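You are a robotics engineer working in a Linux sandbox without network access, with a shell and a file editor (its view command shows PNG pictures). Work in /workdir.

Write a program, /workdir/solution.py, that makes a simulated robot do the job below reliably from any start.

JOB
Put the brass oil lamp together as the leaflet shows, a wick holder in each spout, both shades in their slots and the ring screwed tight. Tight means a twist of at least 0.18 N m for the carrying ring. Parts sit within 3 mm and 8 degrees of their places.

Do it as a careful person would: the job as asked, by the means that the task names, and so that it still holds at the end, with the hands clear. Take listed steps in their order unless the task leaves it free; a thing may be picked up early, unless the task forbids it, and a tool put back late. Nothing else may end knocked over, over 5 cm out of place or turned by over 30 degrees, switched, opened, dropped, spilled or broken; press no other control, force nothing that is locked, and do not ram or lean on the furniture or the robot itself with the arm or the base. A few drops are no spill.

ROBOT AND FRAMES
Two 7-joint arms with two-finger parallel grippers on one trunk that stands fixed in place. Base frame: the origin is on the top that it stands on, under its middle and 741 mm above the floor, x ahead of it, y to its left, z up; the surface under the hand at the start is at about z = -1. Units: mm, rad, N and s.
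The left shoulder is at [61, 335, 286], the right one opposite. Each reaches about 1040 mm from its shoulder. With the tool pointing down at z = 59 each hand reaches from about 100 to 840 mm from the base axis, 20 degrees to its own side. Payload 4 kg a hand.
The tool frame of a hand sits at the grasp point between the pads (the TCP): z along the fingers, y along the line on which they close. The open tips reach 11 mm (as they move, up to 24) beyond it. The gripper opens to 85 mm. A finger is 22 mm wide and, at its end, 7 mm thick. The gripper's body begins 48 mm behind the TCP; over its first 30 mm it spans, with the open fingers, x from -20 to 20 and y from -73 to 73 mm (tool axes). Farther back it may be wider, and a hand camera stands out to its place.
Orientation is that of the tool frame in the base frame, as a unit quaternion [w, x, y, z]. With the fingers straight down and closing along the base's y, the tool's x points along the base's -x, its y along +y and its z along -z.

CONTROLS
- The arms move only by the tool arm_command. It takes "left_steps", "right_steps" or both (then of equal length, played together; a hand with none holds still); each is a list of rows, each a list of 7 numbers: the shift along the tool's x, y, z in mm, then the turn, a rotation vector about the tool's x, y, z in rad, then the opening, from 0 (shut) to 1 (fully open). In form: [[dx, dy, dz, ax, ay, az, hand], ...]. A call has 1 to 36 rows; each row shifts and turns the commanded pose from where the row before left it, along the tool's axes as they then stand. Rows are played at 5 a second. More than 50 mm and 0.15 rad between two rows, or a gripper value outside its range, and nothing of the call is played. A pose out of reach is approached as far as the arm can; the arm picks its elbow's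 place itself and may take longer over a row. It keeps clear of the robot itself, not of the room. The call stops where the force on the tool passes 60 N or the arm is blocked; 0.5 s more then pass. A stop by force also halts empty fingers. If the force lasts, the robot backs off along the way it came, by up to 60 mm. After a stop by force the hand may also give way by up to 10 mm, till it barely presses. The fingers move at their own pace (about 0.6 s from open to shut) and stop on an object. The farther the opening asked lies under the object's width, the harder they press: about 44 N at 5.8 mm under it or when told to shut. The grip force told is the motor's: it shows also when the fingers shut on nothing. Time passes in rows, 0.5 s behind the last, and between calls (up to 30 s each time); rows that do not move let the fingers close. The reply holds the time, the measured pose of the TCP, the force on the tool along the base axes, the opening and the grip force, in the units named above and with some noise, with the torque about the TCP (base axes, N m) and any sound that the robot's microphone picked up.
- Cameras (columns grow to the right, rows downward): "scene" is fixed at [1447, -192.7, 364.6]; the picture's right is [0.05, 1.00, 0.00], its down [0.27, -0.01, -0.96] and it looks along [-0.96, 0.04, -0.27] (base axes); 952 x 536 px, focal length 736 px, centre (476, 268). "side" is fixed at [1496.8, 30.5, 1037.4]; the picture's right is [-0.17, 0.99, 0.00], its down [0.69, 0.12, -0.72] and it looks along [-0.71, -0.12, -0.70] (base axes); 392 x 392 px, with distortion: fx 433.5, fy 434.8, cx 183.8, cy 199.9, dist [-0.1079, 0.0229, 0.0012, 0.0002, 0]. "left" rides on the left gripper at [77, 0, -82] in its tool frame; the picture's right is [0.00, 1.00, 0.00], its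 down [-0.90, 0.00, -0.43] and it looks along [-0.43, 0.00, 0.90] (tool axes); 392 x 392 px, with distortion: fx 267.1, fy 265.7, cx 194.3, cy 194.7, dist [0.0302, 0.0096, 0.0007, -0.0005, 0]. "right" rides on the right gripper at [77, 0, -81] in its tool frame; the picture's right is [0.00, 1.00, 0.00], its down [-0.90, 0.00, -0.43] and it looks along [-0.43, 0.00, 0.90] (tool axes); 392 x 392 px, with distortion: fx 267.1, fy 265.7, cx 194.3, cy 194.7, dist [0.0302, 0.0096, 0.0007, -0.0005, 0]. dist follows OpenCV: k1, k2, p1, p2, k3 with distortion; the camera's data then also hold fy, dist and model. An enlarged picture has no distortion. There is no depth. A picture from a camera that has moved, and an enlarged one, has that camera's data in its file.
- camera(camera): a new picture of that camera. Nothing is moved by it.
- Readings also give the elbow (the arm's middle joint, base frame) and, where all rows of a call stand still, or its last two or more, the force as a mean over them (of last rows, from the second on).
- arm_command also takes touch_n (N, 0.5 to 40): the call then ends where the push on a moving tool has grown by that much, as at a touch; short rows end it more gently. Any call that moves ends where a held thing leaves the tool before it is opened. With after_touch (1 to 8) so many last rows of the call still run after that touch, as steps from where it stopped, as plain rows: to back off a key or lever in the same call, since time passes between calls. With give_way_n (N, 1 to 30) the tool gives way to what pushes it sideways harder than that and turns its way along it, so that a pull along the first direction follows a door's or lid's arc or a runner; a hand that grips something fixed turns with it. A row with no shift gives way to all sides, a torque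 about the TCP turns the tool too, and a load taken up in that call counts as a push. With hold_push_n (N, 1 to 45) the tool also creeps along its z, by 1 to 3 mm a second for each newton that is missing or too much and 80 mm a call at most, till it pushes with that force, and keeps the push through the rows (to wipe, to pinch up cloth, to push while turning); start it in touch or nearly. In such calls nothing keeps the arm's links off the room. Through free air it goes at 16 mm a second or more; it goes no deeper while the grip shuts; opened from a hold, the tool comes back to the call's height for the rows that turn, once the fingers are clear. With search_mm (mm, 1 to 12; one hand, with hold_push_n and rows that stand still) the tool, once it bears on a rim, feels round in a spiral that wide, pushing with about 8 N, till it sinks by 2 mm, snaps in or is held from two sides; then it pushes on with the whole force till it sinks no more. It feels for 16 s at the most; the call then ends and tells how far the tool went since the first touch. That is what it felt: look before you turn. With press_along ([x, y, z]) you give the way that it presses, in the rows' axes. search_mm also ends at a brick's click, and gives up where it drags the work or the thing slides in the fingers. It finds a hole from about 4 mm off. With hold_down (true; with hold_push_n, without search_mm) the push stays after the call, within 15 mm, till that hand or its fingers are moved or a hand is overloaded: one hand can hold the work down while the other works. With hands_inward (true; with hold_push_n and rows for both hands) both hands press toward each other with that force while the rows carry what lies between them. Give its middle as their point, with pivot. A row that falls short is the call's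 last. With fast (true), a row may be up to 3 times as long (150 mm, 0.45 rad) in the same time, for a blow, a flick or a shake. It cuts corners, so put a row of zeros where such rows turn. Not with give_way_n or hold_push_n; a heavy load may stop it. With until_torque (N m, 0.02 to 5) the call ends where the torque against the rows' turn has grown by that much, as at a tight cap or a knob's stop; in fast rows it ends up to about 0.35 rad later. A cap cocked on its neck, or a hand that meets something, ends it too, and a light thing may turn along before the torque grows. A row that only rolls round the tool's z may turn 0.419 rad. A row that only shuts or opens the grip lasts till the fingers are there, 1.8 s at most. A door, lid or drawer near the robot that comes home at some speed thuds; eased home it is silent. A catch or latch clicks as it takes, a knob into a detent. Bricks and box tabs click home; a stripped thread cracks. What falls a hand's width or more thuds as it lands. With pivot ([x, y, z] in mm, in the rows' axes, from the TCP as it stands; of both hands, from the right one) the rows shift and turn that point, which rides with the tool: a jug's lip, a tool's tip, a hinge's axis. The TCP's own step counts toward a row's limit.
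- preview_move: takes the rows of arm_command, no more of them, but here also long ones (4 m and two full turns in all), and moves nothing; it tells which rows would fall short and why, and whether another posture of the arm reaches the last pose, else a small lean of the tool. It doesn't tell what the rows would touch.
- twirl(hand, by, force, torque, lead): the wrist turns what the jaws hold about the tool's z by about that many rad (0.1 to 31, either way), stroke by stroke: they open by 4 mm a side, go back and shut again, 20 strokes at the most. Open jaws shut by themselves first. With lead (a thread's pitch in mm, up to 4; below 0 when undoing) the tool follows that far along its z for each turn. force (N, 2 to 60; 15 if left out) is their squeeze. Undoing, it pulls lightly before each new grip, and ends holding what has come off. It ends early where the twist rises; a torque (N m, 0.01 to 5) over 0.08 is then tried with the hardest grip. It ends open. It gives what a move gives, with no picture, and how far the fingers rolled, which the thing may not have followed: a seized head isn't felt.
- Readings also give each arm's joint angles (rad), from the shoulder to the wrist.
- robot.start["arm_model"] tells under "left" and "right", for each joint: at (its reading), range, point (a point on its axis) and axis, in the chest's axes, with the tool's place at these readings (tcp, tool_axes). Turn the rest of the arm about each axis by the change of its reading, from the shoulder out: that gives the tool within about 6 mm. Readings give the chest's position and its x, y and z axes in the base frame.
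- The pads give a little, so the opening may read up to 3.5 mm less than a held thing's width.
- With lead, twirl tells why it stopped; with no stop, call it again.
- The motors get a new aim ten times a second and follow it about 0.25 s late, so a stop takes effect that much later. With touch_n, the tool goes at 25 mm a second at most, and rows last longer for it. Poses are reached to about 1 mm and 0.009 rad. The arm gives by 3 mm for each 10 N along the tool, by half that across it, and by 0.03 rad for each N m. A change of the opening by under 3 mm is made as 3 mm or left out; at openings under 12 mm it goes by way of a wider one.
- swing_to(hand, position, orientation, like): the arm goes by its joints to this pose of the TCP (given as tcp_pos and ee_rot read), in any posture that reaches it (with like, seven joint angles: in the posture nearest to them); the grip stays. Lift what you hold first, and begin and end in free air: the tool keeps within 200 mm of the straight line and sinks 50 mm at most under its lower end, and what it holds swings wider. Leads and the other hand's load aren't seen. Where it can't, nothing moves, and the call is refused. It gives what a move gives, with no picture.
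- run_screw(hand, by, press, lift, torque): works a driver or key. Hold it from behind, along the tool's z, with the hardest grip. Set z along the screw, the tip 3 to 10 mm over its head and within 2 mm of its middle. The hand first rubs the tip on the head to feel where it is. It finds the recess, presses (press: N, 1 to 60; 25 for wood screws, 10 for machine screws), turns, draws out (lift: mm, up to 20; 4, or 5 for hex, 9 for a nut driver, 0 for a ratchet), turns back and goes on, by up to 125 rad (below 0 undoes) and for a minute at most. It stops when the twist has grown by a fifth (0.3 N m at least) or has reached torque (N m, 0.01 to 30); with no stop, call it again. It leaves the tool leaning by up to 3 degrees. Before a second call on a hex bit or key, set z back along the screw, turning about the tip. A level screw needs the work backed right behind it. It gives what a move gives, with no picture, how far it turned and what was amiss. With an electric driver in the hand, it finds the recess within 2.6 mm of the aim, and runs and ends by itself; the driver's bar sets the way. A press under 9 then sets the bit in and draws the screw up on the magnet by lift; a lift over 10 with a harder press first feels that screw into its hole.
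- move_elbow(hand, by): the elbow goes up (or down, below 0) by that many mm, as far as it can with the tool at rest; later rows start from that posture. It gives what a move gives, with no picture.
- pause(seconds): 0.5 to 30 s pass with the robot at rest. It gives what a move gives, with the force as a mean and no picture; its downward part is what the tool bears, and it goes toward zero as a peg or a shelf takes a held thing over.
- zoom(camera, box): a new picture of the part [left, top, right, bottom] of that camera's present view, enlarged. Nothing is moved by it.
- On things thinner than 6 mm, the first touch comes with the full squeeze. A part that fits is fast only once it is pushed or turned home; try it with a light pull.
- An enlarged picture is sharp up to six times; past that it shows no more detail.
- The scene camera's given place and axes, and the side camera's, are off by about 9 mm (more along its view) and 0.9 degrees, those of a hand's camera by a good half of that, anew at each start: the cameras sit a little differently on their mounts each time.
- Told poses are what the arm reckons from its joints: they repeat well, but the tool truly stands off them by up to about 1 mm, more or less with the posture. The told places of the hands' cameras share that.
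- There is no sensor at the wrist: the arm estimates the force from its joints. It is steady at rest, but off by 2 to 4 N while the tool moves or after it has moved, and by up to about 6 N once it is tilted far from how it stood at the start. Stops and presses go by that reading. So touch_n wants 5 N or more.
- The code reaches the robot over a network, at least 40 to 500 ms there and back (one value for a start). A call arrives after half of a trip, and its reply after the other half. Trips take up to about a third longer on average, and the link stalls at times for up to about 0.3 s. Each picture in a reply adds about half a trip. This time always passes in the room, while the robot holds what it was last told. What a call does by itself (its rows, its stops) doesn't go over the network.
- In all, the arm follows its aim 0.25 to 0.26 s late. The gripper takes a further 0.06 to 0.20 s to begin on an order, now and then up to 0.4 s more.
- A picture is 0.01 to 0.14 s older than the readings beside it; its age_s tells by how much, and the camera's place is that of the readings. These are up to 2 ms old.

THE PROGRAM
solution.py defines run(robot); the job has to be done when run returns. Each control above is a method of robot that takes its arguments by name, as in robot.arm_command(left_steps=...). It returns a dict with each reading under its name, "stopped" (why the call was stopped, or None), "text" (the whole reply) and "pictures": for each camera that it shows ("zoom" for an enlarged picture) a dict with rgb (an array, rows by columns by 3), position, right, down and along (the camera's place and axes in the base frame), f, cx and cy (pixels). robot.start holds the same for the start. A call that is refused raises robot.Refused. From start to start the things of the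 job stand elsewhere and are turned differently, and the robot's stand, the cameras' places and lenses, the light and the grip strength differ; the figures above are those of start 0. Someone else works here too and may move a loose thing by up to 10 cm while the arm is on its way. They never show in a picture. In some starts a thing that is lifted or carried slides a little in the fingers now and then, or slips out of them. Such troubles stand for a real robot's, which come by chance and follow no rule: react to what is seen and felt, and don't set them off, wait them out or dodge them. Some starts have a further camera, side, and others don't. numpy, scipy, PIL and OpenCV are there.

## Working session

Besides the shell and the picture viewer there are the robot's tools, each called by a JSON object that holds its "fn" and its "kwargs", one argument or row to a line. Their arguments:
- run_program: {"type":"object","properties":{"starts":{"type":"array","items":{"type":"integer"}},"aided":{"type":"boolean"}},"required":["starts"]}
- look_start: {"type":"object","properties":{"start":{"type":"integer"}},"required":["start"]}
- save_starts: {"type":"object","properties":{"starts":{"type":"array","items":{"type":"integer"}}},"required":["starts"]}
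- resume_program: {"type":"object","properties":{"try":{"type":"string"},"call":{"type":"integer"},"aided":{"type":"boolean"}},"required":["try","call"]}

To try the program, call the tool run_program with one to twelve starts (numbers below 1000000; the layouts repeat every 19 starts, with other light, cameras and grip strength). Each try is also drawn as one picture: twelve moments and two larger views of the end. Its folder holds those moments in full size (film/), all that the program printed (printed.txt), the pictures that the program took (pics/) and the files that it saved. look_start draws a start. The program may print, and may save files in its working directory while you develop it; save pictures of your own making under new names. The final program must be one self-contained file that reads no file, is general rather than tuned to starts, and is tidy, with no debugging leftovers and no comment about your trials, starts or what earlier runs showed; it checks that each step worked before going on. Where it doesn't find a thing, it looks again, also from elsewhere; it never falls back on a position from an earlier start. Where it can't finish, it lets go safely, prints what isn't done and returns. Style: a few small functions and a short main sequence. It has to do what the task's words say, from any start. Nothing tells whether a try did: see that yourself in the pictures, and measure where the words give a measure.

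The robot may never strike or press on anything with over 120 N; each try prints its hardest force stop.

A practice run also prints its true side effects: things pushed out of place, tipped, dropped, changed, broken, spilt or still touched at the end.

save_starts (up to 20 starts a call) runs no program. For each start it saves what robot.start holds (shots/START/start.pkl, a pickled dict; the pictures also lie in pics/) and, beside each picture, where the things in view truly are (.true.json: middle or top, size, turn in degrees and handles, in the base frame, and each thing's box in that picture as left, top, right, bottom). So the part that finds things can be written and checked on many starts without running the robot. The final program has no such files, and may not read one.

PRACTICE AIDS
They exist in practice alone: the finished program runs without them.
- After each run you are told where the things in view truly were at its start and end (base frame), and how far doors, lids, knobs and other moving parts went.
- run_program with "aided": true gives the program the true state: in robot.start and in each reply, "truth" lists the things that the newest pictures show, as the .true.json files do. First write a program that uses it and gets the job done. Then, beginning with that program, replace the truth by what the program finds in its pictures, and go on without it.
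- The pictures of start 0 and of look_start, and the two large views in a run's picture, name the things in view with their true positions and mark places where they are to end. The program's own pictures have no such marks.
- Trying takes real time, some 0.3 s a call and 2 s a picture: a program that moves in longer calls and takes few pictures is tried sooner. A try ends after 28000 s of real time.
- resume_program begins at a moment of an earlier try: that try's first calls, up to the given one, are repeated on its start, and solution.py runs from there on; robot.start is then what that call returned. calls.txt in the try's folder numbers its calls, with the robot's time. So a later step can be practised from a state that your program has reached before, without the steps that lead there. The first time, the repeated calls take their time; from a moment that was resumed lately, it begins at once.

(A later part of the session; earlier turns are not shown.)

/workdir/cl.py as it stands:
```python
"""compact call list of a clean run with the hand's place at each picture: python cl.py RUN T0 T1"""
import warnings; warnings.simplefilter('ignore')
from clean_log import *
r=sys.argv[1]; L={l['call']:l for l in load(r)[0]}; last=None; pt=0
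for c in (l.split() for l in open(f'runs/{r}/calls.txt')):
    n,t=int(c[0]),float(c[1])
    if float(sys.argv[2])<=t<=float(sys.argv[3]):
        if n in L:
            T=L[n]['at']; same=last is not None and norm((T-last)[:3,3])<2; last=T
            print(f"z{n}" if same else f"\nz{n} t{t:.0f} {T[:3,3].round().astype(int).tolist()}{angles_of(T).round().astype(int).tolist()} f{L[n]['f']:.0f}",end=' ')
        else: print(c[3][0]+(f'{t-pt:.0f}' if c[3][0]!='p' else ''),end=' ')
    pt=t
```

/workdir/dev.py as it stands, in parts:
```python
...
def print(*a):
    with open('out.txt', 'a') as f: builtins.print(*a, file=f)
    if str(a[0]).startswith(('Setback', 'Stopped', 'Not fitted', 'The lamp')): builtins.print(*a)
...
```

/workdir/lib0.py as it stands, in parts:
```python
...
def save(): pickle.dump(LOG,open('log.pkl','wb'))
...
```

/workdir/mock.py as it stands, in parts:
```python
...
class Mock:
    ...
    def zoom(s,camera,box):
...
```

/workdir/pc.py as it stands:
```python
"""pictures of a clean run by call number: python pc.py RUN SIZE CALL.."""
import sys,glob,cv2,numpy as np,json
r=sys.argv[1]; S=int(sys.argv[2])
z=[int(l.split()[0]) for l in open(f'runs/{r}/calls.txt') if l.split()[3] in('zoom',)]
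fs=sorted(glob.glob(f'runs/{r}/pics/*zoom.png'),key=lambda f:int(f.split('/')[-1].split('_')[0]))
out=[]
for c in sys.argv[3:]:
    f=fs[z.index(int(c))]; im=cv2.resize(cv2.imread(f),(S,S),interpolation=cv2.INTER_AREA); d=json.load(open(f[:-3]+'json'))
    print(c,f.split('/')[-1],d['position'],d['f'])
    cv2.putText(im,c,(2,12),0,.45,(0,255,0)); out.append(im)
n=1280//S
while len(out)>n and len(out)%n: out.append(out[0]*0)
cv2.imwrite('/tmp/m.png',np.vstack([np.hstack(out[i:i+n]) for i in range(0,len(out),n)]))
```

```bash
cd /workdir && cat src/3_hand.py; python cl.py 037_start93 760 1150 | cut -c1-150
```

```text
# ---------------------------------------------------------------- hands

FULL_OPENING, SAFE_HEIGHT, ELBOW_HEIGHT = 85, 380, 520
SHOULDER, UPPER_ARM, FOREARM, WRIST = np.array([60.0, 330.0, 286.0]), 421, 314, 310


def attitude(heading, tilt):
    """Fingers down and camera toward the heading, then tilted so that the fingers point that way."""
    return turned("ZYX", [heading, -tilt, 180])


def angles_of(T):
    """The heading and the tilt of a tool."""
    return np.degrees([np.arctan2(T[0, 1], -T[1, 1]), np.arctan2(T[2, 0], -T[2, 2])])


def tip_depth(opening):
    return np.sqrt(57.15 ** 2 - (opening / 2 - 5.1) ** 2) - 32.5


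def hand_boxes(opening):
    """The hand as boxes mirrored in y: ranges of x, y and z in the tool frame, and the rounding."""
    y, tip = opening / 2, tip_depth(opening)
    return np.array([[-11, 11, y, y + 6.5, tip - 38, tip, 2],  # pad
                     [-7.5, 7.5, y + 6, y + 13, tip - 45, tip - 6, 2],  # finger
                     [-19.5, 19.5, y + 3, y + 20, tip - 75, tip - 38, 5],  # inner knuckle
                     [-13, 13, y + 10, y + 32, -90, tip - 50, 6],  # outer knuckle
                     [-20, 20, -45, 45, -100, -48, 5],  # palm
                     [-34, 34, -45, 45, -110, -76, 8],  # heel of the palm
                     [-10, 10, 30, 62 + y / 6, -101, tip - 72, 6],  # link
                     [-56, -32, -17, 17, -116, -77, 2],  # plug
                     [66, 99, -22, 22, -111, -77, 10],  # camera
                     [-38, 38, -45, 45, -240, -96, 15],  # body
                     [0, 75, -46, 46, -165, -110, 10],  # camera mount
                     [-65, 65, -65, 65, -370, -200, 55]])  # wrist


def mirrored(boxes):
    return Shape([box(b[:2], side * b[2:4], b[4:6]) for b in boxes for side in (-1, 1)])


def fingers(opening):
    return mirrored(hand_boxes(opening)[:5])


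PAD_STRIPES = mirrored(np.array([[10.98, 11, 42.55, 44.1, -26, 8.3], [10.98, 11, 44.1, 49.15, -26, 8.3]]))
TRUNK = Shape([lathe((54, -5), (51, 55)), box((-100, 53), (-27, 27), (55, 118)),
               np.vstack([circle(20, 100) - [20, 0, 0], circle(20, 700) - [120, 0, 0]])]
              + [piece + SHOULDER * [1, side, 0] for side in (-1, 1)
                 for piece in (lathe((48, 0), (50, 340)), box((-51, 51), (-51, 51), (-5, 8)))])


def rows_through(start, way, opening, stride, swing):
    rows = []
    for here, there in zip([start, *way], way):
        change = inv(here) @ there
        turn = Rotation.from_matrix(change[:3, :3]).as_rotvec()
        count = int(max(norm(change[:3, 3]) / stride, norm(turn) / swing)) + 1
        for i in range(count):
            shift = Rotation.from_rotvec(-turn * i / count).apply(change[:3, 3] / count)
            rows.append(np.r_[shift, turn / count, opening / FULL_OPENING].tolist())
    return rows


class Hand:
    """One arm with its gripper and camera. `load` is the hold on the part that it carries, if any."""

    def __init__(self, robot, side):
        self.robot, self.side, self.reply = robot, side, robot.start
        self.opening, self.load, self.heard_fall = FULL_OPENING, None, False
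        self.outward = 1 if side == "left" else -1
        self.shoulder = SHOULDER * [1, self.outward, 1]
        self.rest = shifted(attitude(30 * self.outward, 0), (380, 560 * self.outward, SAFE_HEIGHT))
        self.lens = robot.start["pictures"][side]
        axes = Rotation.from_matrix(np.array([self.lens[k] for k in ("right", "down", "along")]).T)
        self.mount = inv(self.at) @ pose(self.lens["position"], axes.as_matrix())

    def reading(self, name):
        return np.array(self.reply[f"{self.side}_{name}"])

    @property
    def at(self):
        return pose(self.reading("tcp_pos"), Rotation.from_quat(np.roll(self.reading("ee_rot"), -1)).as_matrix())

    def is_parked(self):
        return norm((self.at - self.rest)[:3, 3]) < 10

    def is_up(self):
        return self.at[2, 3] > SAFE_HEIGHT - 35

    def wrist_at(self, T):
        return T[:3, 3] - WRIST * T[:3, 2]

    def bearing_at(self, T):
        x, y, _ = self.wrist_at(T) - self.shoulder
        return np.degrees(np.arctan2(y, x))

    def twist_at(self, T):
        return wrapped(angles_of(T)[0] - self.bearing_at(T))

    def elbow_at(self, T):
        """The highest place that the elbow can have with the tool at T."""
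        ahead = self.wrist_at(T) - self.shoulder
        along = (UPPER_ARM ** 2 - FOREARM ** 2 + ahead @ ahead) / (2 * norm(ahead))
        ahead /= norm(ahead)
        across = UP - ahead * ahead[2]
        return self.shoulder + along * ahead + np.sqrt(max(UPPER_ARM ** 2 - along ** 2, 0)) * across / norm(across)

    def strain(self, T):
        """How near the arm is to its limits with the tool at T; infinite beyond them."""
        ahead = self.wrist_at(T) - self.shoulder
        bend = np.degrees(np.arccos(np.clip((self.wrist_at(T) - self.elbow_at(T)) @ T[:3, 2] / FOREARM, -1, 1)))
        slack = np.array([UPPER_ARM + FOREARM - 6 - norm(ahead), norm(ahead) - 255, norm(ahead[:2]) - 40,
                          3 * (120 - bend), 3 * (150 - abs(self.bearing_at(T)))])
        return (50 / (slack + 5)).sum() + (self.twist_at(T) / 150) ** 4 if slack.min() > 0 else np.inf

    def play(self, rows, **manner):
        """Plays the rows and tells whether all of them ran."""
        for begin in range(0, len(rows), 36):
            try:
                self.reply = self.robot.arm_command(**{f"{self.side}_steps": rows[begin:begin + 36]}, **manner)
            except self.robot.Refused:
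                return False
            self.heard_fall |= "thud" in self.reply["text"]
            if self.reply["stopped"] or "out of reach" in self.reply["text"]:
                return False
        return True

    def stay(self, count=1, **manner):
        self.play([[0, 0, 0, 0, 0, 0, self.opening / FULL_OPENING]] * count, **manner)

    def roll(self, angle, **manner):
        count = int(abs(angle) / 22) + 1
        row = [0, 0, 0, 0, 0, float(np.radians(angle / count)), self.opening / FULL_OPENING]
        return self.play([row] * count, **manner)

    def set_opening(self, opening):
        self.opening = float(opening)
        self.stay()

    def release(self, play):
        self.set_opening(self.load.width + play)
        self.load = None

    def go(self, *way, stride=40, swing=0.14, **manner):
        return self.play(rows_through(self.at, way, self.opening, stride, swing), **manner)

    def can_go(self, *way):
        rows = rows_through(self.at, way, self.opening, 1000, 1.6)
        try:
            return "every row is in reach" in self.robot.preview_move(**{f"{self.side}_steps": rows})["text"]
        except self.robot.Refused:
            return False

    def move(self, *way, **manner):
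        if not (self.can_go(*way) and self.go(*way, **manner)):
            raise Setback(f"the {self.side} hand did not get through")

    def settle(self, T):
        """Goes to a pose as exactly as the arm can."""
        self.move(T, stride=15, touch_n=9)
        for _ in range(3):
            miss = (T - self.at)[:3, 3] * [1, 1, 0]
            if abs(miss).max() > 0.55:
                self.go(shifted(self.at, 0.8 * miss))

    def swing(self, T):
        """Goes by the joints into a posture with the elbow up, and tells whether there was a way."""
        for _ in range(3):
            with contextlib.suppress(self.robot.Refused):
                self.reply = self.robot.swing_to(
                    hand=self.side, position=T[:3, 3].tolist(),
                    orientation=np.roll(Rotation.from_matrix(T[:3, :3]).as_quat(), 1).tolist(),
                    like=[float(np.radians(-self.outward * self.bearing_at(T))), 0, 0, 1.5, 0, 1, 0])
                return True
        return False

    def raise_elbow(self, height=np.inf):
        """Lifts a sagging elbow; the lower it is, the less it may sag."""
        elbow = self.reading("elbow")[2]
        sag = min(self.elbow_at(self.at)[2], height) - elbow
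        if sag > np.interp(elbow, (380, ELBOW_HEIGHT), (5, 40)):
            with contextlib.suppress(self.robot.Refused):
                self.reply = self.robot.move_elbow(hand=self.side, by=float(min(0.9 * sag, 200)))

    def follow(self, way):
        """Goes a long way in legs and lifts the elbow after each, so that the arm stays above the leaflet."""
        leg = []
        for T in way:
            leg.append(T)
            if T is way[-1] or norm(self.wrist_at(T) - self.wrist_at(self.at)) + 3 * angle_between(T, self.at) > 200:
                self.move(*leg, stride=35 if self.load else 45)
                self.raise_elbow(ELBOW_HEIGHT)
                leg = []

    def picture(self, point=None, radius=0):
        """An undistorted picture of the surroundings of a point, or of all that the camera sees."""
        whole = Picture(self.lens, self.at @ self.mount)
        middle, half = whole.size / 2, whole.size[0] / 2
        if point is not None:
            half = np.clip(radius * whole.scale_at(point), half / 6, half)
            middle = np.clip(whole.project(point), half, whole.size - half)
        frame = np.clip(np.r_[middle - half, middle + half], 0, whole.size[0]).tolist()
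        data = self.robot.zoom(camera=self.side, box=frame)["pictures"]["zoom"]
        return Picture(data, whole.eye, [(fingers(self.reading("grip_width")), self.at), (TRUNK, pose())])

    def calibrate(self):
        """Finds how the camera really sits, from the stripes on the open pads."""
        pictures = [self.picture(apply(self.at, (11, y, -11)), 33) for y in (-46, 46)]
        for picture in pictures:
            picture.eye, picture.screens = self.mount, []
        best = Fit(PAD_STRIPES, pose(), pictures, (4, 4, 4, 0.3, 0.3, 0.3))
        for scatter in (5, 2) * 12:
            guess = pose(best.pose[:3, 3] + scatter * RANDOM.normal(size=3))
            best = best_of([best, Fit(PAD_STRIPES, guess, pictures, (2, 2, 2, 0.3, 0.3, 0.3))])
        self.mount = inv(best.pose) @ self.mount
        return best.quality > 0.85


def held_part(hand):
    return Part(hand.load.kind, hand.at @ inv(hand.load.tool))


def picture_past_load(hand, point=None, radius=0):
    picture = hand.picture(point, radius)
    if hand.load:
        picture.screens.append(held_part(hand).solid)
    return picture
s7 p a1 
z597 t767 [354, -593, 380][-58, 14] f271 p a3 
z600 t771 [644, -251, 379][10, 20] f271 z601 p a2 
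z604 t773 [456, -206, 380][-7, 26] f271 p a2 
z607 t776 [185, -202, 381][-11, -7] f271 z608 z609 a31 z611 z612 z613 a31 z615 z616 z617 a31 z619 z620 z621 s4 p a3 
z625 t882 [395, 94, 380][-2, 16] f271 z626 p a2 
z629 t886 [199, 146, 380][45, -8] f271 z630 z631 z632 s6 p a2 
z636 t895 [323, -623, 380][-40, 19] f271 p a4 
z639 t899 [685, -361, 382][25, 30] f271 p a2 
z642 t902 [454, -119, 380][-8, 21] f271 p a2 
z645 t904 [245, -206, 382][18, -3] f271 z646 p p p a3 p a3 p a1 
z655 t942 [201, 52, 95][62, 9] f598 p a1 p a2 p a2 p p a2 p a2 a1 
z668 t954 [200, 54, 359][62, 10] f271 p p a3 a1 
z673 t959 [336, 61, 360][55, 15] f1443 p p a3 p a1 a1 
z680 t965 [177, 189, 360][77, 15] f1469 p p a3 p a1 a1 
z687 t970 [89, 7, 360][85, 15] f1374 p p p a3 p a1 
z694 t1005 [202, 53, 96][62, 9] f599 p a1 p a3 p a2 p p a3 p a1 a1 
z707 t1018 [200, 52, 361][62, 9] f271 p p a3 a1 
z712 t1022 [336, 61, 361][55, 15] f1446 p p a3 p a1 a1 
z719 t1028 [177, 188, 361][77, 15] f1470 p p a3 p a1 a1 
z726 t1034 [89, 7, 361][85, 15] f1371 p p p a3 p a2 
z733 t1069 [176, 47, 89][62, 23] f599 p a1 p a3 p a2 p p a2 p a2 a1 
z746 t1082 [176, 48, 361][61, 23] f271 s5 p a4 
z750 t1091 [386, 156, 379][17, 23] f271 z751 z752 p a2 
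z755 t1097 [173, 271, 381][37, -9] f271 z756 z757 z758 z759 z760 s4 p a1 
z764 t1108 [349, -554, 381][-33, 11] f271 z765 p a3 
z768 t1112 [669, -422, 380][-16, 20] f271 z769 p a3 
z772 t1116 [477, -85, 380][15, 26] f271 p a2 
z775 t1118 [246, -271, 380][6, -9] f271 p p a2 p a2 a2 
z782 t1124 [336, 61, 362][55, 15] f1449 p p a3 p a1 a1 
z789 t1130 [176, 189, 361][78, 15] f1470 p p a3 p a1 a1 
z796 t1136 [89, 6, 361][85, 15] f1374 
```

```bash
cd /workdir && python pc.py 037_start93 320 655 673 680 687 694 733 782 796
```

```text
655 707_zoom.png [229.2, 109.2, 188.3] 597.5
673 725_zoom.png [366.0, 106.6, 458.8] 1442.8
680 732_zoom.png [188.0, 242.4, 459.0] 1468.8
687 739_zoom.png [91.4, 62.0, 458.8] 1374.2
694 747_zoom.png [230.6, 109.7, 188.9] 599.4
733 787_zoom.png [169.4, 95.4, 190.4] 598.6
782 837_zoom.png [365.5, 105.8, 460.9] 1449.2
796 851_zoom.png [91.9, 60.7, 459.6] 1374.2
```

View /tmp/m.png

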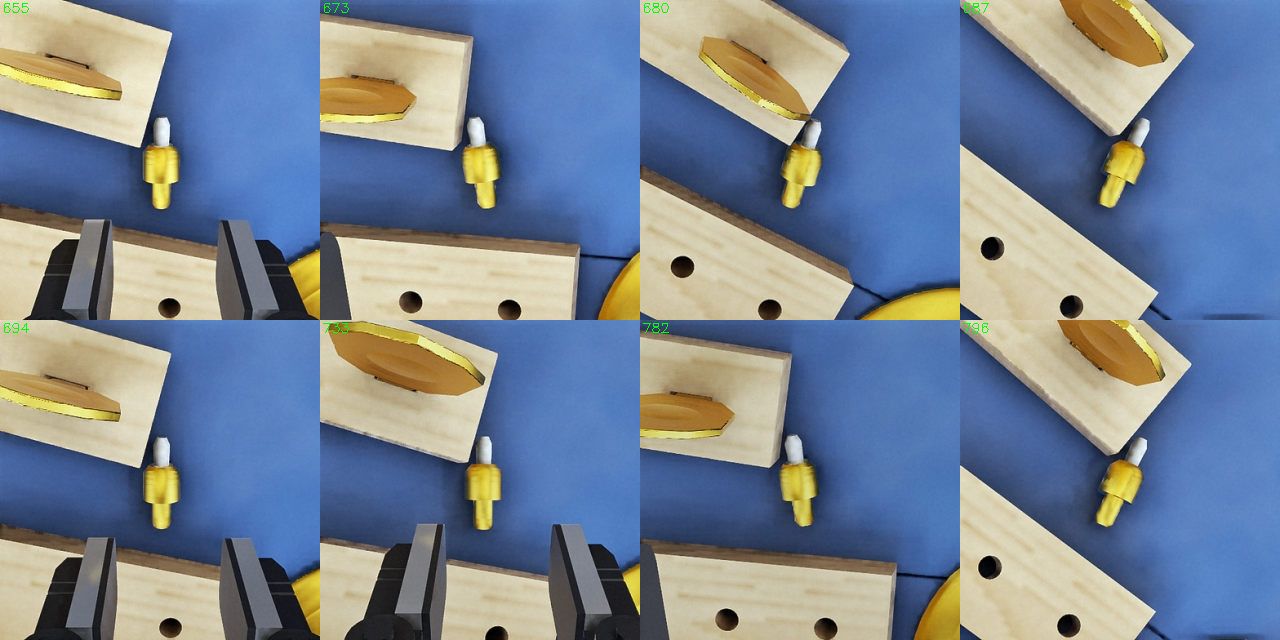

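```bash
cd /workdir && sed -n 371,386p runs/037_start93/calls.txt && cat > solution.py <<'EOF'
import numpy as np
from PIL import Image
def run(robot):
    print(robot.start["text"][:900])
    a = robot.zoom(camera="left", box=[0, 0, 392, 392])["pictures"]["zoom"]["rgb"]
    b = robot.zoom(camera="right", box=[0, 0, 392, 392])["pictures"]["zoom"]["rgb"]
    c = robot.zoom(camera="scene", box=[300, 60, 700, 460])["pictures"]["zoom"]["rgb"]
    Image.fromarray(np.hstack([np.array(Image.fromarray(np.uint8(x)).resize((420, 420))) for x in (a, b, c)])).save("probe.png")
EOF
```

```text
371 510.6 s zoom
372 511.0 s preview_move
373 512.3 s arm_command
374 512.4 s preview_move
375 515.0 s arm_command
376 516.3 s arm_command
377 518.7 s arm_command
378 519.2 s preview_move
379 519.4 s preview_move
380 522.6 s arm_command
381 522.7 s preview_move
382 525.5 s arm_command
383 525.7 s preview_move
384 526.5 s arm_command
385 526.7 s zoom
386 527.8 s zoom
```

{"fn": "resume_program", "kwargs": {
  "try": "037_start93",
  "call": 380
}}

```text
start 93: the program ran to its end; ended at 523 s after 3 calls; force stops 0; side effects: lamp arm is still touched; picture: runs/038_start93/film.png
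truly, at the start (base frame, mm): lamp foot middle [270.0, -77.0, 98.0], turned 159.0 degrees; vase turning middle [361.0, -193.0, 14.0], turned -48.0 degrees; ball turning middle [423.0, -156.0, 3.0], turned 62.0 degrees; oil font middle [643.0, -335.0, 11.0], turned 124.0 degrees; wick holder middle [39.0, 229.0, 12.0], turned 168.0 degrees; wick holder middle [413.0, -51.0, 12.0], turned -90.0 degrees; wick holder middle [153.0, 221.0, 12.0], turned 96.0 degrees; wick holder middle [336.0, 182.0, 12.0], turned 4.0 degrees; font cover middle [491.0, -242.0, 0.0], turned 45.0 degrees; shade arm middle [642.0, -120.0, -1.0], turned -6.0 degrees; lamp shade middle [191.0, 111.0, 33.0], turned 136.0 degrees; lamp shade middle [139.0, 161.0, 33.0], turned 136.0 degrees; spool turning middle [485.0, -37.0, 13.0], turned -138.0 degrees; wooden collar middle [152.0, 318.0, -1.0], turned -70.0 degrees; carrying ring middle [291.0, 213.0, 1.0], turned 146.0 degrees; oil lamp leaflet middle [424.0, -469.0, 126.0], turned 146.0 degrees
truly, at the end (base frame, mm): lamp foot middle [244.0, -73.0, 98.0], turned 160.0 degrees; vase turning middle [244.0, -73.0, 36.0], turned -39.0 degrees; ball turning middle [244.0, -74.0, 67.0], turned 69.0 degrees; oil font middle [244.0, -73.0, 95.0], turned 157.0 degrees; wick holder middle [204.0, 61.0, 1.0], turned -28.0 degrees; wick holder middle [187.0, -97.0, 114.0], turned -80.0 degrees; wick holder middle [268.0, -131.0, 114.0], turned 117.0 degrees; wick holder middle [221.0, -16.0, 114.0], turned 8.0 degrees; font cover middle [243.0, -73.0, 120.0], turned 53.0 degrees; shade arm middle [406.0, -103.0, 82.0], turned -13.0 degrees; lamp shade middle [191.0, 111.0, 33.0], turned 136.0 degrees; lamp shade middle [139.0, 161.0,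 33.0], turned 136.0 degrees; spool turning middle [485.0, -37.0, 13.0], turned -138.0 degrees; wooden collar middle [152.0, 318.0, -1.0], turned -70.0 degrees; carrying ring middle [291.0, 213.0, 1.0], turned 146.0 degrees; oil lamp leaflet middle [424.0, -469.0, 126.0], turned 146.0 degrees
t: 522.6
left_tcp_pos: [425.5, -107.8, 187.5]
left_ee_rot: [0.025, 0.969, -0.117, 0.214]
left_ft_force: [-1.7, 1.2, -5.0]
left_moment: [-0.27, -0.55, -0.03]
left_grip_width: 16.0
left_grip_force: 27.7
left_joint angles: [0.789, 0.571, -0.384, 1.635, 0.761, 0.815, -1.34]
left_elbow: [223.1, 174.1, 641.1]
right_tcp_pos: [380.3, -559.9, 379.6]
right_ee_rot: [-0.001, 0.965, -0.261, 0.001]
right_ft_force: [-0.1, -0.4, -1.0]
right_moment: [0.13, -0.04, 0.13]
right_grip_width: 27.6
right_grip_force: 0.0
right_joint angles: [-0.632, 0.19, -0.005, 1.412, -0.002, 1.538, 0.101]
right_elbow: [120.9, -380.9, 699.1]
left joints allow a turn about the tool's z of: [4.712, -3.142]
chest position: [-0.2, 0.1, 285.7]
chest axes: [[1.0, 0.0, 0.0], [0.0, 1.0, 0.0], [0.0, 0.0, 1.0]]
heard: thud
```

```bash
cd /workdir && cp solution.py /tmp/probe_sol.py && cp versions/v25.py solution.py && ls -t runs | head -3
```

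```text
038_start93
037_start93
037_start105
```

View /workdir/runs/038_start93/probe.png

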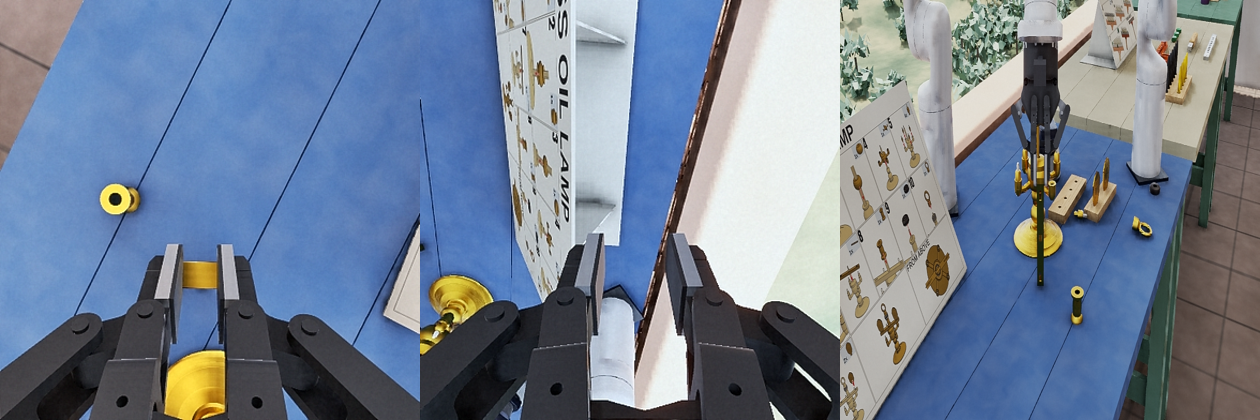

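```bash
cd /workdir && sed -n '/^class Grip/,$p' src/1_shapes.py
```

```text
class Grip:
    """A way to hold a part: where, how wide, at which tilt best and how deep; with a roll, by its two ends."""
    height: float
    width: float
    tilt: float
    heading: float = 0
    roll: float = 0
    bite: float = 15
    least_bite: float = 3
    tip_gap: float = 0.7
    cost: float = 0


@dataclass(eq=False)
class Kind:
    """A sort of part; it may rest at any of its leans, and looks the same again after `period` degrees."""
    name: str
    shape: Shape
    grips: list
    leans: tuple = (0,)
    period: int = 15
    count: int = 1

    def twins(self, T):
        """The poses that look the same; those of a round part on its side begin with a level one."""
        level = np.degrees(np.arctan2(-T[2, 0], T[2, 1])) if self.period < 90 and lean_of(T) > 20 else 0
        return T @ turned("z", level + np.arange(0, 360, self.period)[:, None])

    def resting(self, lean, table):
        """The poses in which the part can rest above the origin at this lean."""
        yaws = np.arange(0, 360 if lean % 180 else self.period, 5 if self.shape.radius > 50 else 15)
        return turned("z", yaws[:, None]) @ Part(self, turned("x", lean)).set_on(table).pose


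@dataclass(eq=False)
class Part:
    """A part and where it is; `examined` tells that it was seen there from several sides."""
    kind: Kind
    pose: np.ndarray
    examined: bool = False

    @property
    def middle(self):
        return apply(self.pose, self.kind.shape.middle)

    @property
    def solid(self):
        return self.kind.shape, self.pose

    def is_upright(self):
        return lean_of(self.pose) < 20

    def is_on_edge(self):
        return self.kind is BEAM_ON_EDGE or self.kind is SHADE and not self.is_upright() and abs(self.pose[2, 1]) < 0.5

    def moved_to(self, place):
        return Part(self.kind, shifted(self.pose, place - self.middle))

    def plain(self):
        """The same part, told as upright where it looks the same as an upright one."""
        kind = BEAM_ON_EDGE if self.kind is BEAM and abs(self.pose[2, 1]) > 0.7 else self.kind
        if kind is BEAM_ON_EDGE or kind in (BALL, BEAM, SPOOL, COLLAR) and lean_of(self.pose) > 160:
            return Part(kind, turned("z", yaw_of(self.pose))).moved_to(self.middle)
        return self

    def set_on(self, table):
        """The part at the height at which it rests; an upright shade stands in its rack."""
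        ground = table + SHADE_RACK_FLOOR * (self.kind is SHADE and self.is_upright())
        bottom = apply(self.pose, self.kind.shape.corners)[:, 2].min()
        return Part(self.kind, shifted(self.pose, (ground - bottom) * UP))

    def settled(self, table):
        """The same, unless the part lies on top of something."""
        return self.set_on(table) if abs(self.set_on(table).pose - self.pose).max() < 5 else self


@dataclass(eq=False)
class Seat:
    """Where a part belongs on the part that carries it.

    It slides down by `depth` to get there, has nothing to catch on in the last `leeway` of that,
    and is let go `release` above its place (below 0: when it touches).
    """
    kind: Kind
    carrier: Kind
    place: np.ndarray
    depth: float
    leeway: float = 6
    release: float = -2


ROD_TOP, ROD_SHOULDER, BORE, SPOUT_TOP, SHADE_RACK_FLOOR = 210, 192, 6.05, 30, 6
WOOD_HEIGHT, LEAFLET_HEIGHT = 16, 270
SPOUTS = box((-43.8, 43.8), (-43.8, 43.8), [0])
SLOTS = box((-72, 72), [0], [0])

PIN = lathe((3, ROD_SHOULDER), (3, 208.2), (2, ROD_TOP))
BAR_EDGE = lathe((0.7, 22), (0.7, ROD_SHOULDER - 0.7), (0.5, ROD_SHOULDER - 0.2), (0, ROD_SHOULDER))[::2]
BAR = np.vstack([BAR_EDGE + corner for corner in oblong(8.6, 4.6, 0)])
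ROD = Shape([BAR, PIN], [oblong(9.8, 5.8, ROD_SHOULDER - 0.5), circle(2, ROD_TOP)])
FOOT = Kind("foot", Shape(
    [lathe((66.5, 0), (66.5, 4), (55, 9), (40, 15), (22, 20), (20, 22)), BAR, PIN],
    [circle(20, 22)]), [], period=180)
VASE = Kind("vase", Shape(
    [lathe((17, 0), (17, 4), (12, 8)), lathe((10.5, 35), (14, 39), (14, 42)),
     lathe((12, 8), (15.5, 11), (18.3, 15), (19.7, 19), (19.7, 23), (18.2, 27), (15, 31), (10.5, 36))],
    [circle(14, 42), circle(BORE, 42), circle(17, 0)[::-1], circle(BORE, 0)[::-1]]),
    [Grip(21, 39.4, 57)], (0, 82, 108, 180))
BALL = Kind("ball", Shape(
    [lathe((11, 0), (14.5, 3), (16, 6.5), (16.4, 10), (16, 13.5), (14.5, 17), (11, 20))],
    [circle(BORE, 20)]), [Grip(10, 32, 55)])
FONT = Kind("font", Shape(
    [lathe((18, 0), (26, 7), (27.8, 14), (27.8, 21), (27, 28), (24, 36))]
    + [lathe((4, 4), (9.4, 11), (9.4, SPOUT_TOP)) + spout for spout in SPOUTS]
    + [apply(turned("yz", [96, a]), lathe((5, 24), (5, 56))) + 15.5 * UP for a in range(45, 360, 90)],
    [circle(24, 36), oblong(10.6, 6.6, 36)] + [circle(r, SPOUT_TOP) + spout for spout in SPOUTS for r in (6.4, 9.4)]),
    [Grip(18, 55.5, 35, heading, bite=11) for heading in (0, 90)], period=180)
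FONT_HOLE = Shape([box((-5.3, 5.3), (-3.3, 3.3), (35.98, 36))])
COTTON = Shape([lathe((3.1, 26), (3.1, 34), (2, 37))])
SPOUT_RIM = lathe((11, 5), (11, 8), (11, 10.5))
WICK = Kind("wick holder", Shape(
    [lathe((2.6, 0), (3.8, 2), (3.8, 12)), lathe((7.3, 12), (7.3, 23), (5, 26)), *COTTON.pieces],
    [circle(5, 26)]),
    [Grip(20, 14.8, 10, bite=6, least_bite=1), Grip(20, 14.8, 10, bite=3, least_bite=1, tip_gap=3.8, cost=6)]
    + [Grip(18.5, 37, 0, 0, roll, 6, cost=20) for roll in (-90, 90)], (0, 90), count=4)
COVER = Kind("font cover", Shape(
    [lathe((24.4, 0), (24.4, 8), (18.8, 11.5), (11, 14))],
    [circle(BORE, 14), circle(24.4, 8)]), [Grip(7, 48.8, 25)])
BEAM = Kind("shade arm", Shape(
    [box((-90, 90), (-8, 8), (0, 12))],
    [oblong(180, 16, 12), oblong(10.6, 6.6, 12)] + [oblong(15.5, 4.3, 12) + slot for slot in SLOTS]),
    [Grip(15, 16, 25)], period=180)
BEAM_ON_EDGE = Kind(BEAM.name, Shape([box((-90, 90), (-6, 6), (0, 16))], [oblong(180, 12, 16)]),
                    [Grip(16, 12, 0, bite=5)], period=180)
SPOOL = Kind("spool", Shape(
    [lathe((14, 0), (13.5, 4), (9, 7)), lathe((9, 7), (10, 20), (9, 33)), lathe((9, 33), (13.5, 36), (14, 40))],
    [circle(14, 40), circle(BORE, 40), circle(14, 0)[::-1], circle(BORE, 0)[::-1]]), [Grip(38, 28, 20)], (0, 90))
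COLLAR = Kind("collar", Shape(
    [lathe((13.7, 0), (15.7, 2), (15.7, 10), (13.7, 12))],
    [circle(BORE, 12)]), [Grip(9, 31.5, 15)])
RING = Kind("carrying ring", Shape(
    [lathe((10.8, 0), (10.8, 12.8), (7, 17.5))] + hoop(16.1, 3.3, 33.3),
    [circle(10.8, 0)[::-1]]), [Grip(49, 6.6, 0, bite=20), Grip(33, 39, -45, 90, cost=5)], (0, 101), period=180)
LEAF = [(11.7, 11), (20.6, 25), (22.7, 50.5), (14, 62.5), (0, 68.5)]
LEAF_CORNERS = np.array([(20.6, 0, 25), (22.7, 0, 50.5), (0, 0, 68.5), (-14, 0, 62.5)])
SHADE = Kind("shade", Shape(
    [plate(3, (7, 0), (7, 11)), plate(3, *LEAF)],
    [np.array([[x, -1.5, z], [x, 1.5, z], [u, 1.5, w], [u, -1.5, w]]) * [side, side, 1]
     for (x, z), (u, w) in zip(LEAF[1:3], LEAF[2:]) for side in (-1, 1)]),
    [Grip(50, 3, 0, bite=18, least_bite=10), Grip(48, 45.5, 75, 90, least_bite=1, tip_gap=-1.3, cost=5)]
    + [Grip(34.2, 68.5, 0, 0, roll, 3, least_bite=1, tip_gap=-1.3, cost=8) for roll in (-90, 90)],
    (0, 90, 10), period=180, count=2)


def on_rod(kind, height):
    return Seat(kind, FOOT, height * UP, ROD_TOP - height, np.clip(ROD_SHOULDER - height - 3, 3, 12))


KINDS = [VASE, BALL, FONT, WICK, COVER, BEAM, SPOOL, COLLAR, RING, SHADE]
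STEPS = [on_rod(VASE, 22), on_rod(BALL, 64), on_rod(FONT, 84),
         *[Seat(WICK, FONT, spout + 18 * UP, 12, release=3.5) for spout in SPOUTS],
         on_rod(COVER, 120), on_rod(BEAM, 134), on_rod(SPOOL, 146), on_rod(COLLAR, 186),
         Seat(RING, FOOT, 198 * UP, 12, 8),
         *[Seat(SHADE, BEAM, slot + UP, 11, release=-4) for slot in SLOTS]]
```

```bash
cd /workdir && cp /tmp/probe_sol.py solution.py
```

```text
(no output)
```

{"fn": "resume_program", "kwargs": {
  "try": "037_start93",
  "call": 377
}}

```text
start 93: the program ran to its end; ended at 520 s after 3 calls; force stops 0; side effects: lamp arm is still touched; picture: runs/039_start93/film.png
truly, at the start (base frame, mm): lamp foot middle [270.0, -77.0, 98.0], turned 159.0 degrees; vase turning middle [361.0, -193.0, 14.0], turned -48.0 degrees; ball turning middle [423.0, -156.0, 3.0], turned 62.0 degrees; oil font middle [643.0, -335.0, 11.0], turned 124.0 degrees; wick holder middle [39.0, 229.0, 12.0], turned 168.0 degrees; wick holder middle [413.0, -51.0, 12.0], turned -90.0 degrees; wick holder middle [153.0, 221.0, 12.0], turned 96.0 degrees; wick holder middle [336.0, 182.0, 12.0], turned 4.0 degrees; font cover middle [491.0, -242.0, 0.0], turned 45.0 degrees; shade arm middle [642.0, -120.0, -1.0], turned -6.0 degrees; lamp shade middle [191.0, 111.0, 33.0], turned 136.0 degrees; lamp shade middle [139.0, 161.0, 33.0], turned 136.0 degrees; spool turning middle [485.0, -37.0, 13.0], turned -138.0 degrees; wooden collar middle [152.0, 318.0, -1.0], turned -70.0 degrees; carrying ring middle [291.0, 213.0, 1.0], turned 146.0 degrees; oil lamp leaflet middle [424.0, -469.0, 126.0], turned 146.0 degrees
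truly, at the end (base frame, mm): lamp foot middle [270.0, -77.0, 98.0], turned 159.0 degrees; vase turning middle [269.0, -77.0, 36.0], turned -40.0 degrees; ball turning middle [269.0, -78.0, 67.0], turned 68.0 degrees; oil font middle [270.0, -77.0, 95.0], turned 157.0 degrees; wick holder middle [212.0, -100.0, 114.0], turned -79.0 degrees; wick holder middle [294.0, -134.0, 114.0], turned 117.0 degrees; wick holder middle [247.0, -19.0, 114.0], turned 8.0 degrees; font cover middle [269.0, -77.0, 120.0], turned 53.0 degrees; shade arm middle [534.0, -109.0, 34.0], turned -6.0 degrees; lamp shade middle [191.0, 111.0, 33.0], turned 136.0 degrees; lamp shade middle [139.0, 161.0, 33.0], turned 136.0 degrees; spool turning middle [485.0, -37.0, 13.0], turned -138.0 degrees; wooden collar middle [152.0, 318.0, -1.0], turned -70.0 degrees; carrying ring middle [291.0, 213.0, 1.0], turned 146.0 degrees; oil lamp leaflet middle [424.0, -469.0, 126.0], turned 146.0 degrees
t: 518.7
left_tcp_pos: [611.8, -117.8, 89.3]
left_ee_rot: [0.013, 0.975, -0.051, 0.214]
left_ft_force: [-0.7, 0.8, -3.3]
left_moment: [-0.05, -0.27, 0.05]
left_grip_width: 16.0
left_grip_force: 27.8
left_joint angles: [0.646, 0.963, -0.318, 1.183, 0.764, 0.806, -1.168]
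left_elbow: [338.1, 127.1, 528.1]
right_tcp_pos: [380.3, -559.9, 379.7]
right_ee_rot: [-0.001, 0.965, -0.261, 0.001]
right_ft_force: [-0.1, -0.4, -0.9]
right_moment: [0.13, -0.05, 0.12]
right_grip_width: 27.6
right_grip_force: 0.0
right_joint angles: [-0.632, 0.19, -0.005, 1.412, -0.002, 1.538, 0.101]
right_elbow: [120.9, -380.9, 699.1]
left joints allow a turn about the tool's z of: [4.363, -2.967]
chest position: [-0.2, 0.1, 285.7]
chest axes: [[1.0, 0.0, 0.0], [0.0, 1.0, 0.0], [0.0, 0.0, 1.0]]
```

```bash
cd /workdir && cp versions/v25.py solution.py && ls -t runs | head -2
```

```text
039_start93
038_start93
```

```bash
cd /workdir && cat clean_log.py; sed -n '/^def outline/,/^def best_of/p' src/2_vision.py; sed -n '/^class Picture/,/^def /p' src/2_vision.py | head -70; ls runs | cut -c1-3 | sort | uniq -c | tail -14 | tr '\n' ' '; cat mk.sh; ls *.py | tr '\n' ' '
```

```text
"""Rebuilds log entries (as in log.pkl) for a clean run: eye, at, side."""
import sys,glob,json,cv2,pickle,os,numpy as np
sys.path.insert(0,'/workdir/versions')
from v23 import *
def campose(d): return pose(d['position'],Rotation.from_matrix(np.array([d[k] for k in('right','down','along')]).T).as_matrix())
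def load(run):
    cache=f'/tmp/cl_{run}.pkl'
    if os.path.exists(cache): return pickle.load(open(cache,'rb'))
    st=pickle.load(open('shots/1000/start.pkl','rb')); mounts={}
    class R: start=st
    calls=[l.split() for l in open(f'runs/{run}/calls.txt')]; z=[(int(c[0]),float(c[1])) for c in calls if c[3]=='zoom']
    fs=sorted(glob.glob(f'runs/{run}/pics/*zoom.json'),key=lambda f:int(f.split('/')[-1].split('_')[0]))
    ds=[json.load(open(f)) for f in fs]; told=Hand(R,'left').mount; out=[]
    for side,sg in(('left',1),('right',-1)):
        idx=[i for i,d in enumerate(ds[:14]) if d['position'][1]*sg>480 and d['f']>450][:6]
        idx=[i for i in idx if i-idx[0]<6 and abs(ds[i]['f']-ds[idx[0]]['f'])<3][-2:]
        h=Hand(R,side); it=iter(idx)
        def picture(*a):
            i=next(it); return Picture(dict(ds[i],rgb=cv2.imread(fs[i][:-4]+'png')[...,::-1]),h.mount)
        h.picture=picture; ok=h.calibrate(); mounts[side]=h.mount
    for (c,t),f,d in zip(z,fs,ds): out.append(dict(d,call=c,t=t,file=f[:-4]+'png',at=campose(d)@inv(told)))
    pickle.dump((out,mounts),open(cache,'wb')); return out,mounts
def outline(picture, shape, T, screens, spacing=5):
    """The points of the shape's edges that the picture can show past the screens, with their normals."""
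    eye, loops = picture.eye[:3, 3], []
    for piece in shape.pieces:
        piece = apply(T, piece)
        loops.append(piece[cv2.convexHull(picture.project(piece).astype(np.float32), returnPoints=False)[:, 0]])
    for rim in shape.rims:
        rim = apply(T, rim)
        if np.cross(rim[1] - rim[0], rim[2] - rim[1]) @ (eye - rim[0]) > 0:
            loops.append(rim)
    points, normals = map(np.vstack, zip(*[trace(picture, loop, spacing) for loop in loops]))
    seen = picture.holds(picture.project(points), 4)
    for solid, at in [(shape, T)] + screens:
        seen[seen] = ~solid.hides(at, points[seen], eye)
    return points[seen], normals[seen]


def edge_offsets(picture, pixels, normals, reach):
    """How far along each normal the best edge lies, and how clear it is (0 to 1)."""
    along = np.arange(-reach - 1, reach + 1.1, 0.5)
    tones = sample(picture.tones, pixels[:, None] + along[:, None] * normals[:, None])
    slope, along = norm(tones[:, 2:] - tones[:, :-2], axis=2), along[2:-2]
    before, here, after = slope[:, :-2], slope[:, 1:-1], slope[:, 2:]
    peaks = here * ((here >= before) & (here > after))
    best = np.arange(len(pixels)), np.argmax(peaks * np.exp(-(along / reach) ** 2), 1)
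    bend = np.minimum(before[best] - 2 * here[best] + after[best], -1e-6)
    offsets = along[best[1]] + np.clip(0.25 * (before[best] - after[best]) / bend, -0.5, 0.5)
    return offsets, np.clip((peaks[best] - 0.08) / 0.2, 0, 1)


class Fit:
    """Lays a shape's edges onto those in the pictures, starting from a guess.

    `spread` tells how far the guess may be off along and about `axes`.
    The result is `pose`, and `quality`: the share of the edges that were found there.
    """

    def __init__(self, shape, guess, pictures, spread, axes=np.eye(3)):
        self.shape, self.guess, self.pictures = shape, guess, pictures
        self.frame, self.spread = pose(apply(guess, shape.middle), axes), np.array(spread, float)
        self.change, self.quality = np.zeros(6), 0.0
        for width in (1.0, 0.3, 0.1):
            self.search(width)
        for reach in (4, 3, 2.5, 2.5, 2.5):
            self.snap(reach)
        self.pose = self.motion(self.change) @ guess

    def motion(self, change):
        shift, turn = np.split(change * self.spread, 2)
        return self.frame @ pose(shift, Rotation.from_rotvec(turn, degrees=True).as_matrix()) @ inv(self.frame)

    def edges(self):
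        """For each picture: edge pixels, their normals, how they move with the pose, and how rare each normal is."""
        now = self.motion(self.change)
        nudges = [self.motion(self.change + step) @ inv(now) for step in np.eye(6) * 0.01]
        for picture in self.pictures:
            points, normals = outline(picture, self.shape, now @ self.guess, picture.screens)
            if len(points) >= 10:
                pixels = picture.project(points)
                flow = np.stack([picture.project(apply(nudge, points)) - pixels for nudge in nudges], 2) / 0.01
                rarity = 1 / (0.05 + ((normals @ (normals.T @ normals)) * normals).sum(1) / len(normals))
                yield picture, pixels, normals, flow, rarity / rarity.mean()

    def search(self, width):
        trials = RANDOM.normal(size=(1200, 6)) * width * np.linspace(0, 1, 1200)[:, None] ** 0.3
        scores = np.zeros(len(trials))
        for picture, pixels, normals, flow, rarity in self.edges():
            some = slice(None, None, 1 + len(pixels) // 250)
            (nx, ny), flow = normals[some].T, flow[some]
            field = picture.edge_field(np.clip(0.12 * width * np.sqrt((flow ** 2).sum((1, 2)).mean()), 0.8, 7))
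            moved = pixels[some] + (trials @ flow.reshape(-1, 6).T).reshape(len(trials), -1, 2)
            scores += (sample(field, moved) * np.stack([nx * nx - ny * ny, 2 * nx * ny], 1)).sum(2) @ rarity[some]
        self.change += trials[np.argmax(scores * (1 - 0.006 * ((self.change + trials) ** 2).sum(1)))]

    def snap(self, reach):
        system, pull, found = np.eye(6), -self.change, [[0.0]]
        for picture, pixels, normals, flow, rarity in self.edges():
            offsets, clear = edge_offsets(picture, pixels, normals, reach)
            rows = np.einsum("nk,nkd->nd", normals, flow)
            weights = 0.3 * rarity * clear / (1 + (3 * offsets / reach) ** 2)
            system, pull = system + rows.T * weights @ rows, pull + rows.T @ (weights * offsets)
            found.append(rarity * clear * (abs(offsets) < 1.6))
        self.change += np.linalg.solve(system, pull)
        self.quality = np.concatenate(found).mean()


def best_of(fits):
class Picture:
    """An undistorted picture from a camera at `eye`; screens are (shape, pose) pairs that may hide things."""

    def __init__(self, data, eye, screens=()):
        self.rgb = np.asarray(data["rgb"], np.float32)
        self.eye, self.screens = eye, list(screens)
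        self.f, self.centre = data["f"], np.array([data["cx"], data["cy"]]) - 0.5
        self.size = np.array(self.rgb.shape[1::-1])
        self.tones = cv2.GaussianBlur(np.sqrt(self.rgb + 4), (0, 0), 0.9)

    def project(self, points):
        local = apply(inv(self.eye), points)
        return self.centre + self.f * local[..., :2] / np.maximum(local[..., 2:], 5)

    def holds(self, pixels, border=0):
        return ((pixels >= border) & (pixels <= self.size - 1 - border)).all(-1)

    def scale_at(self, point):
        """Pixels to the mm."""
        return self.f / max(apply(inv(self.eye), point)[2], 5)

    def point_at(self, pixel, height):
        ray = self.eye[:3, :3] @ [*(pixel - self.centre) / self.f, 1]
        return self.eye[:3, 3] + ray * (height - self.eye[2, 3]) / min(ray[2], -0.01)

    def part_ahead(self, piece):
        """What lies ahead of the camera of a convex piece."""
        depths = apply(inv(self.eye), piece)[:, 2:] - 5
        ahead = depths[:, 0] > 0
        shares = depths[ahead, None] / (depths[ahead, None] - depths[~ahead])
        cuts = piece[ahead, None] + shares * (piece[~ahead] - piece[ahead, None])
        return np.vstack([piece[ahead], cuts.reshape(-1, 3)])

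    def mask(self, solids):
        """The pixels that these (shape, pose) pairs cover."""
        mask = np.zeros(self.rgb.shape[:2], np.uint8)
        for shape, T in solids:
            pieces = [self.part_ahead(apply(T, piece)) for piece in shape.pieces]
            fill(mask, [self.project(piece) for piece in pieces if len(piece)])
        return mask > 0

    @cached_property
    def colours(self):
        """Masks of the blue table, brass, wood, and all that is pale."""
        red, green, blue = cv2.GaussianBlur(self.rgb, (0, 0), 0.8).transpose(2, 0, 1)
        table = (blue - red > 0.3 * blue + 6) & (blue > green + 4) | (blue > 250) & (red < 215)
        exposure = max(np.median(green[table]) / 130, 1) if table.any() else 1
        yellow = (red > blue) & (green - blue > 0.38 * green + 4)
        light = ~table & ~yellow & (green > 90 * exposure)
        glare = light & (green > 215) & (2 * green - red - blue > 45)
        if exposure > 1.1:  # shadows on bright wood then have that colour too, but make up less of their patch
            labels, count = ndimage.label(light)
            glare &= ndimage.mean(glare, labels, range(count + 1))[labels] > 0.4
        brass, pale = yellow | glare, light & ~glare
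        wood = pale & (red - blue > 0.1 * red) & (green - blue > 0.04 * green)
        return SimpleNamespace(table=table, brass=brass, pale=pale, wood=wood)

    def has_colour_of(self, part):
        """Whether brass shows at the part's place; the collar alone is not of brass."""
        mask = self.mask([part.solid])
        return (self.colours.brass[mask].sum() > 0.15 * mask.sum()) != (part.kind is COLLAR)

    def cotton_at(self, T):
        """How much of the wick's white end shows, if a wick holder is at T."""
        mask = self.mask([(COTTON, T)])
        return self.colours.pale[mask].sum() / max(mask.sum(), 1)

    def right_way_round(self, T):
        """The pose of a wick holder that may as well lie end for end."""
        return max(T, T @ pose(37 * UP) @ turned("y", 180), key=self.cotton_at)
     12 026       1 027       1 028       1 029       1 030       8 031      11 032       6 033       3 034       3 035      12 036      11 037       1 038       1 039 cat src/*.py dev.py "$@" > solution.py && python -c "import solution"
at.py cl.py clean_log.py col.py det.py dev.py early.py ed.py el.py gain.py geo.py hm.py ih.py ih2.py ih3.py inject.py last.py lib0.py lv.py mkinj.py mkshade.py mock.py mont.py off.py ov1.py ov2.py pc.py pl.py plan.py probe.py refine.py sb.py sh1.py sh2.py sh3.py sh4.py sh5.py solution.py sv.py t_prev.py t_ring.py t_survey.py tk.py tr.py vw.py 
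```

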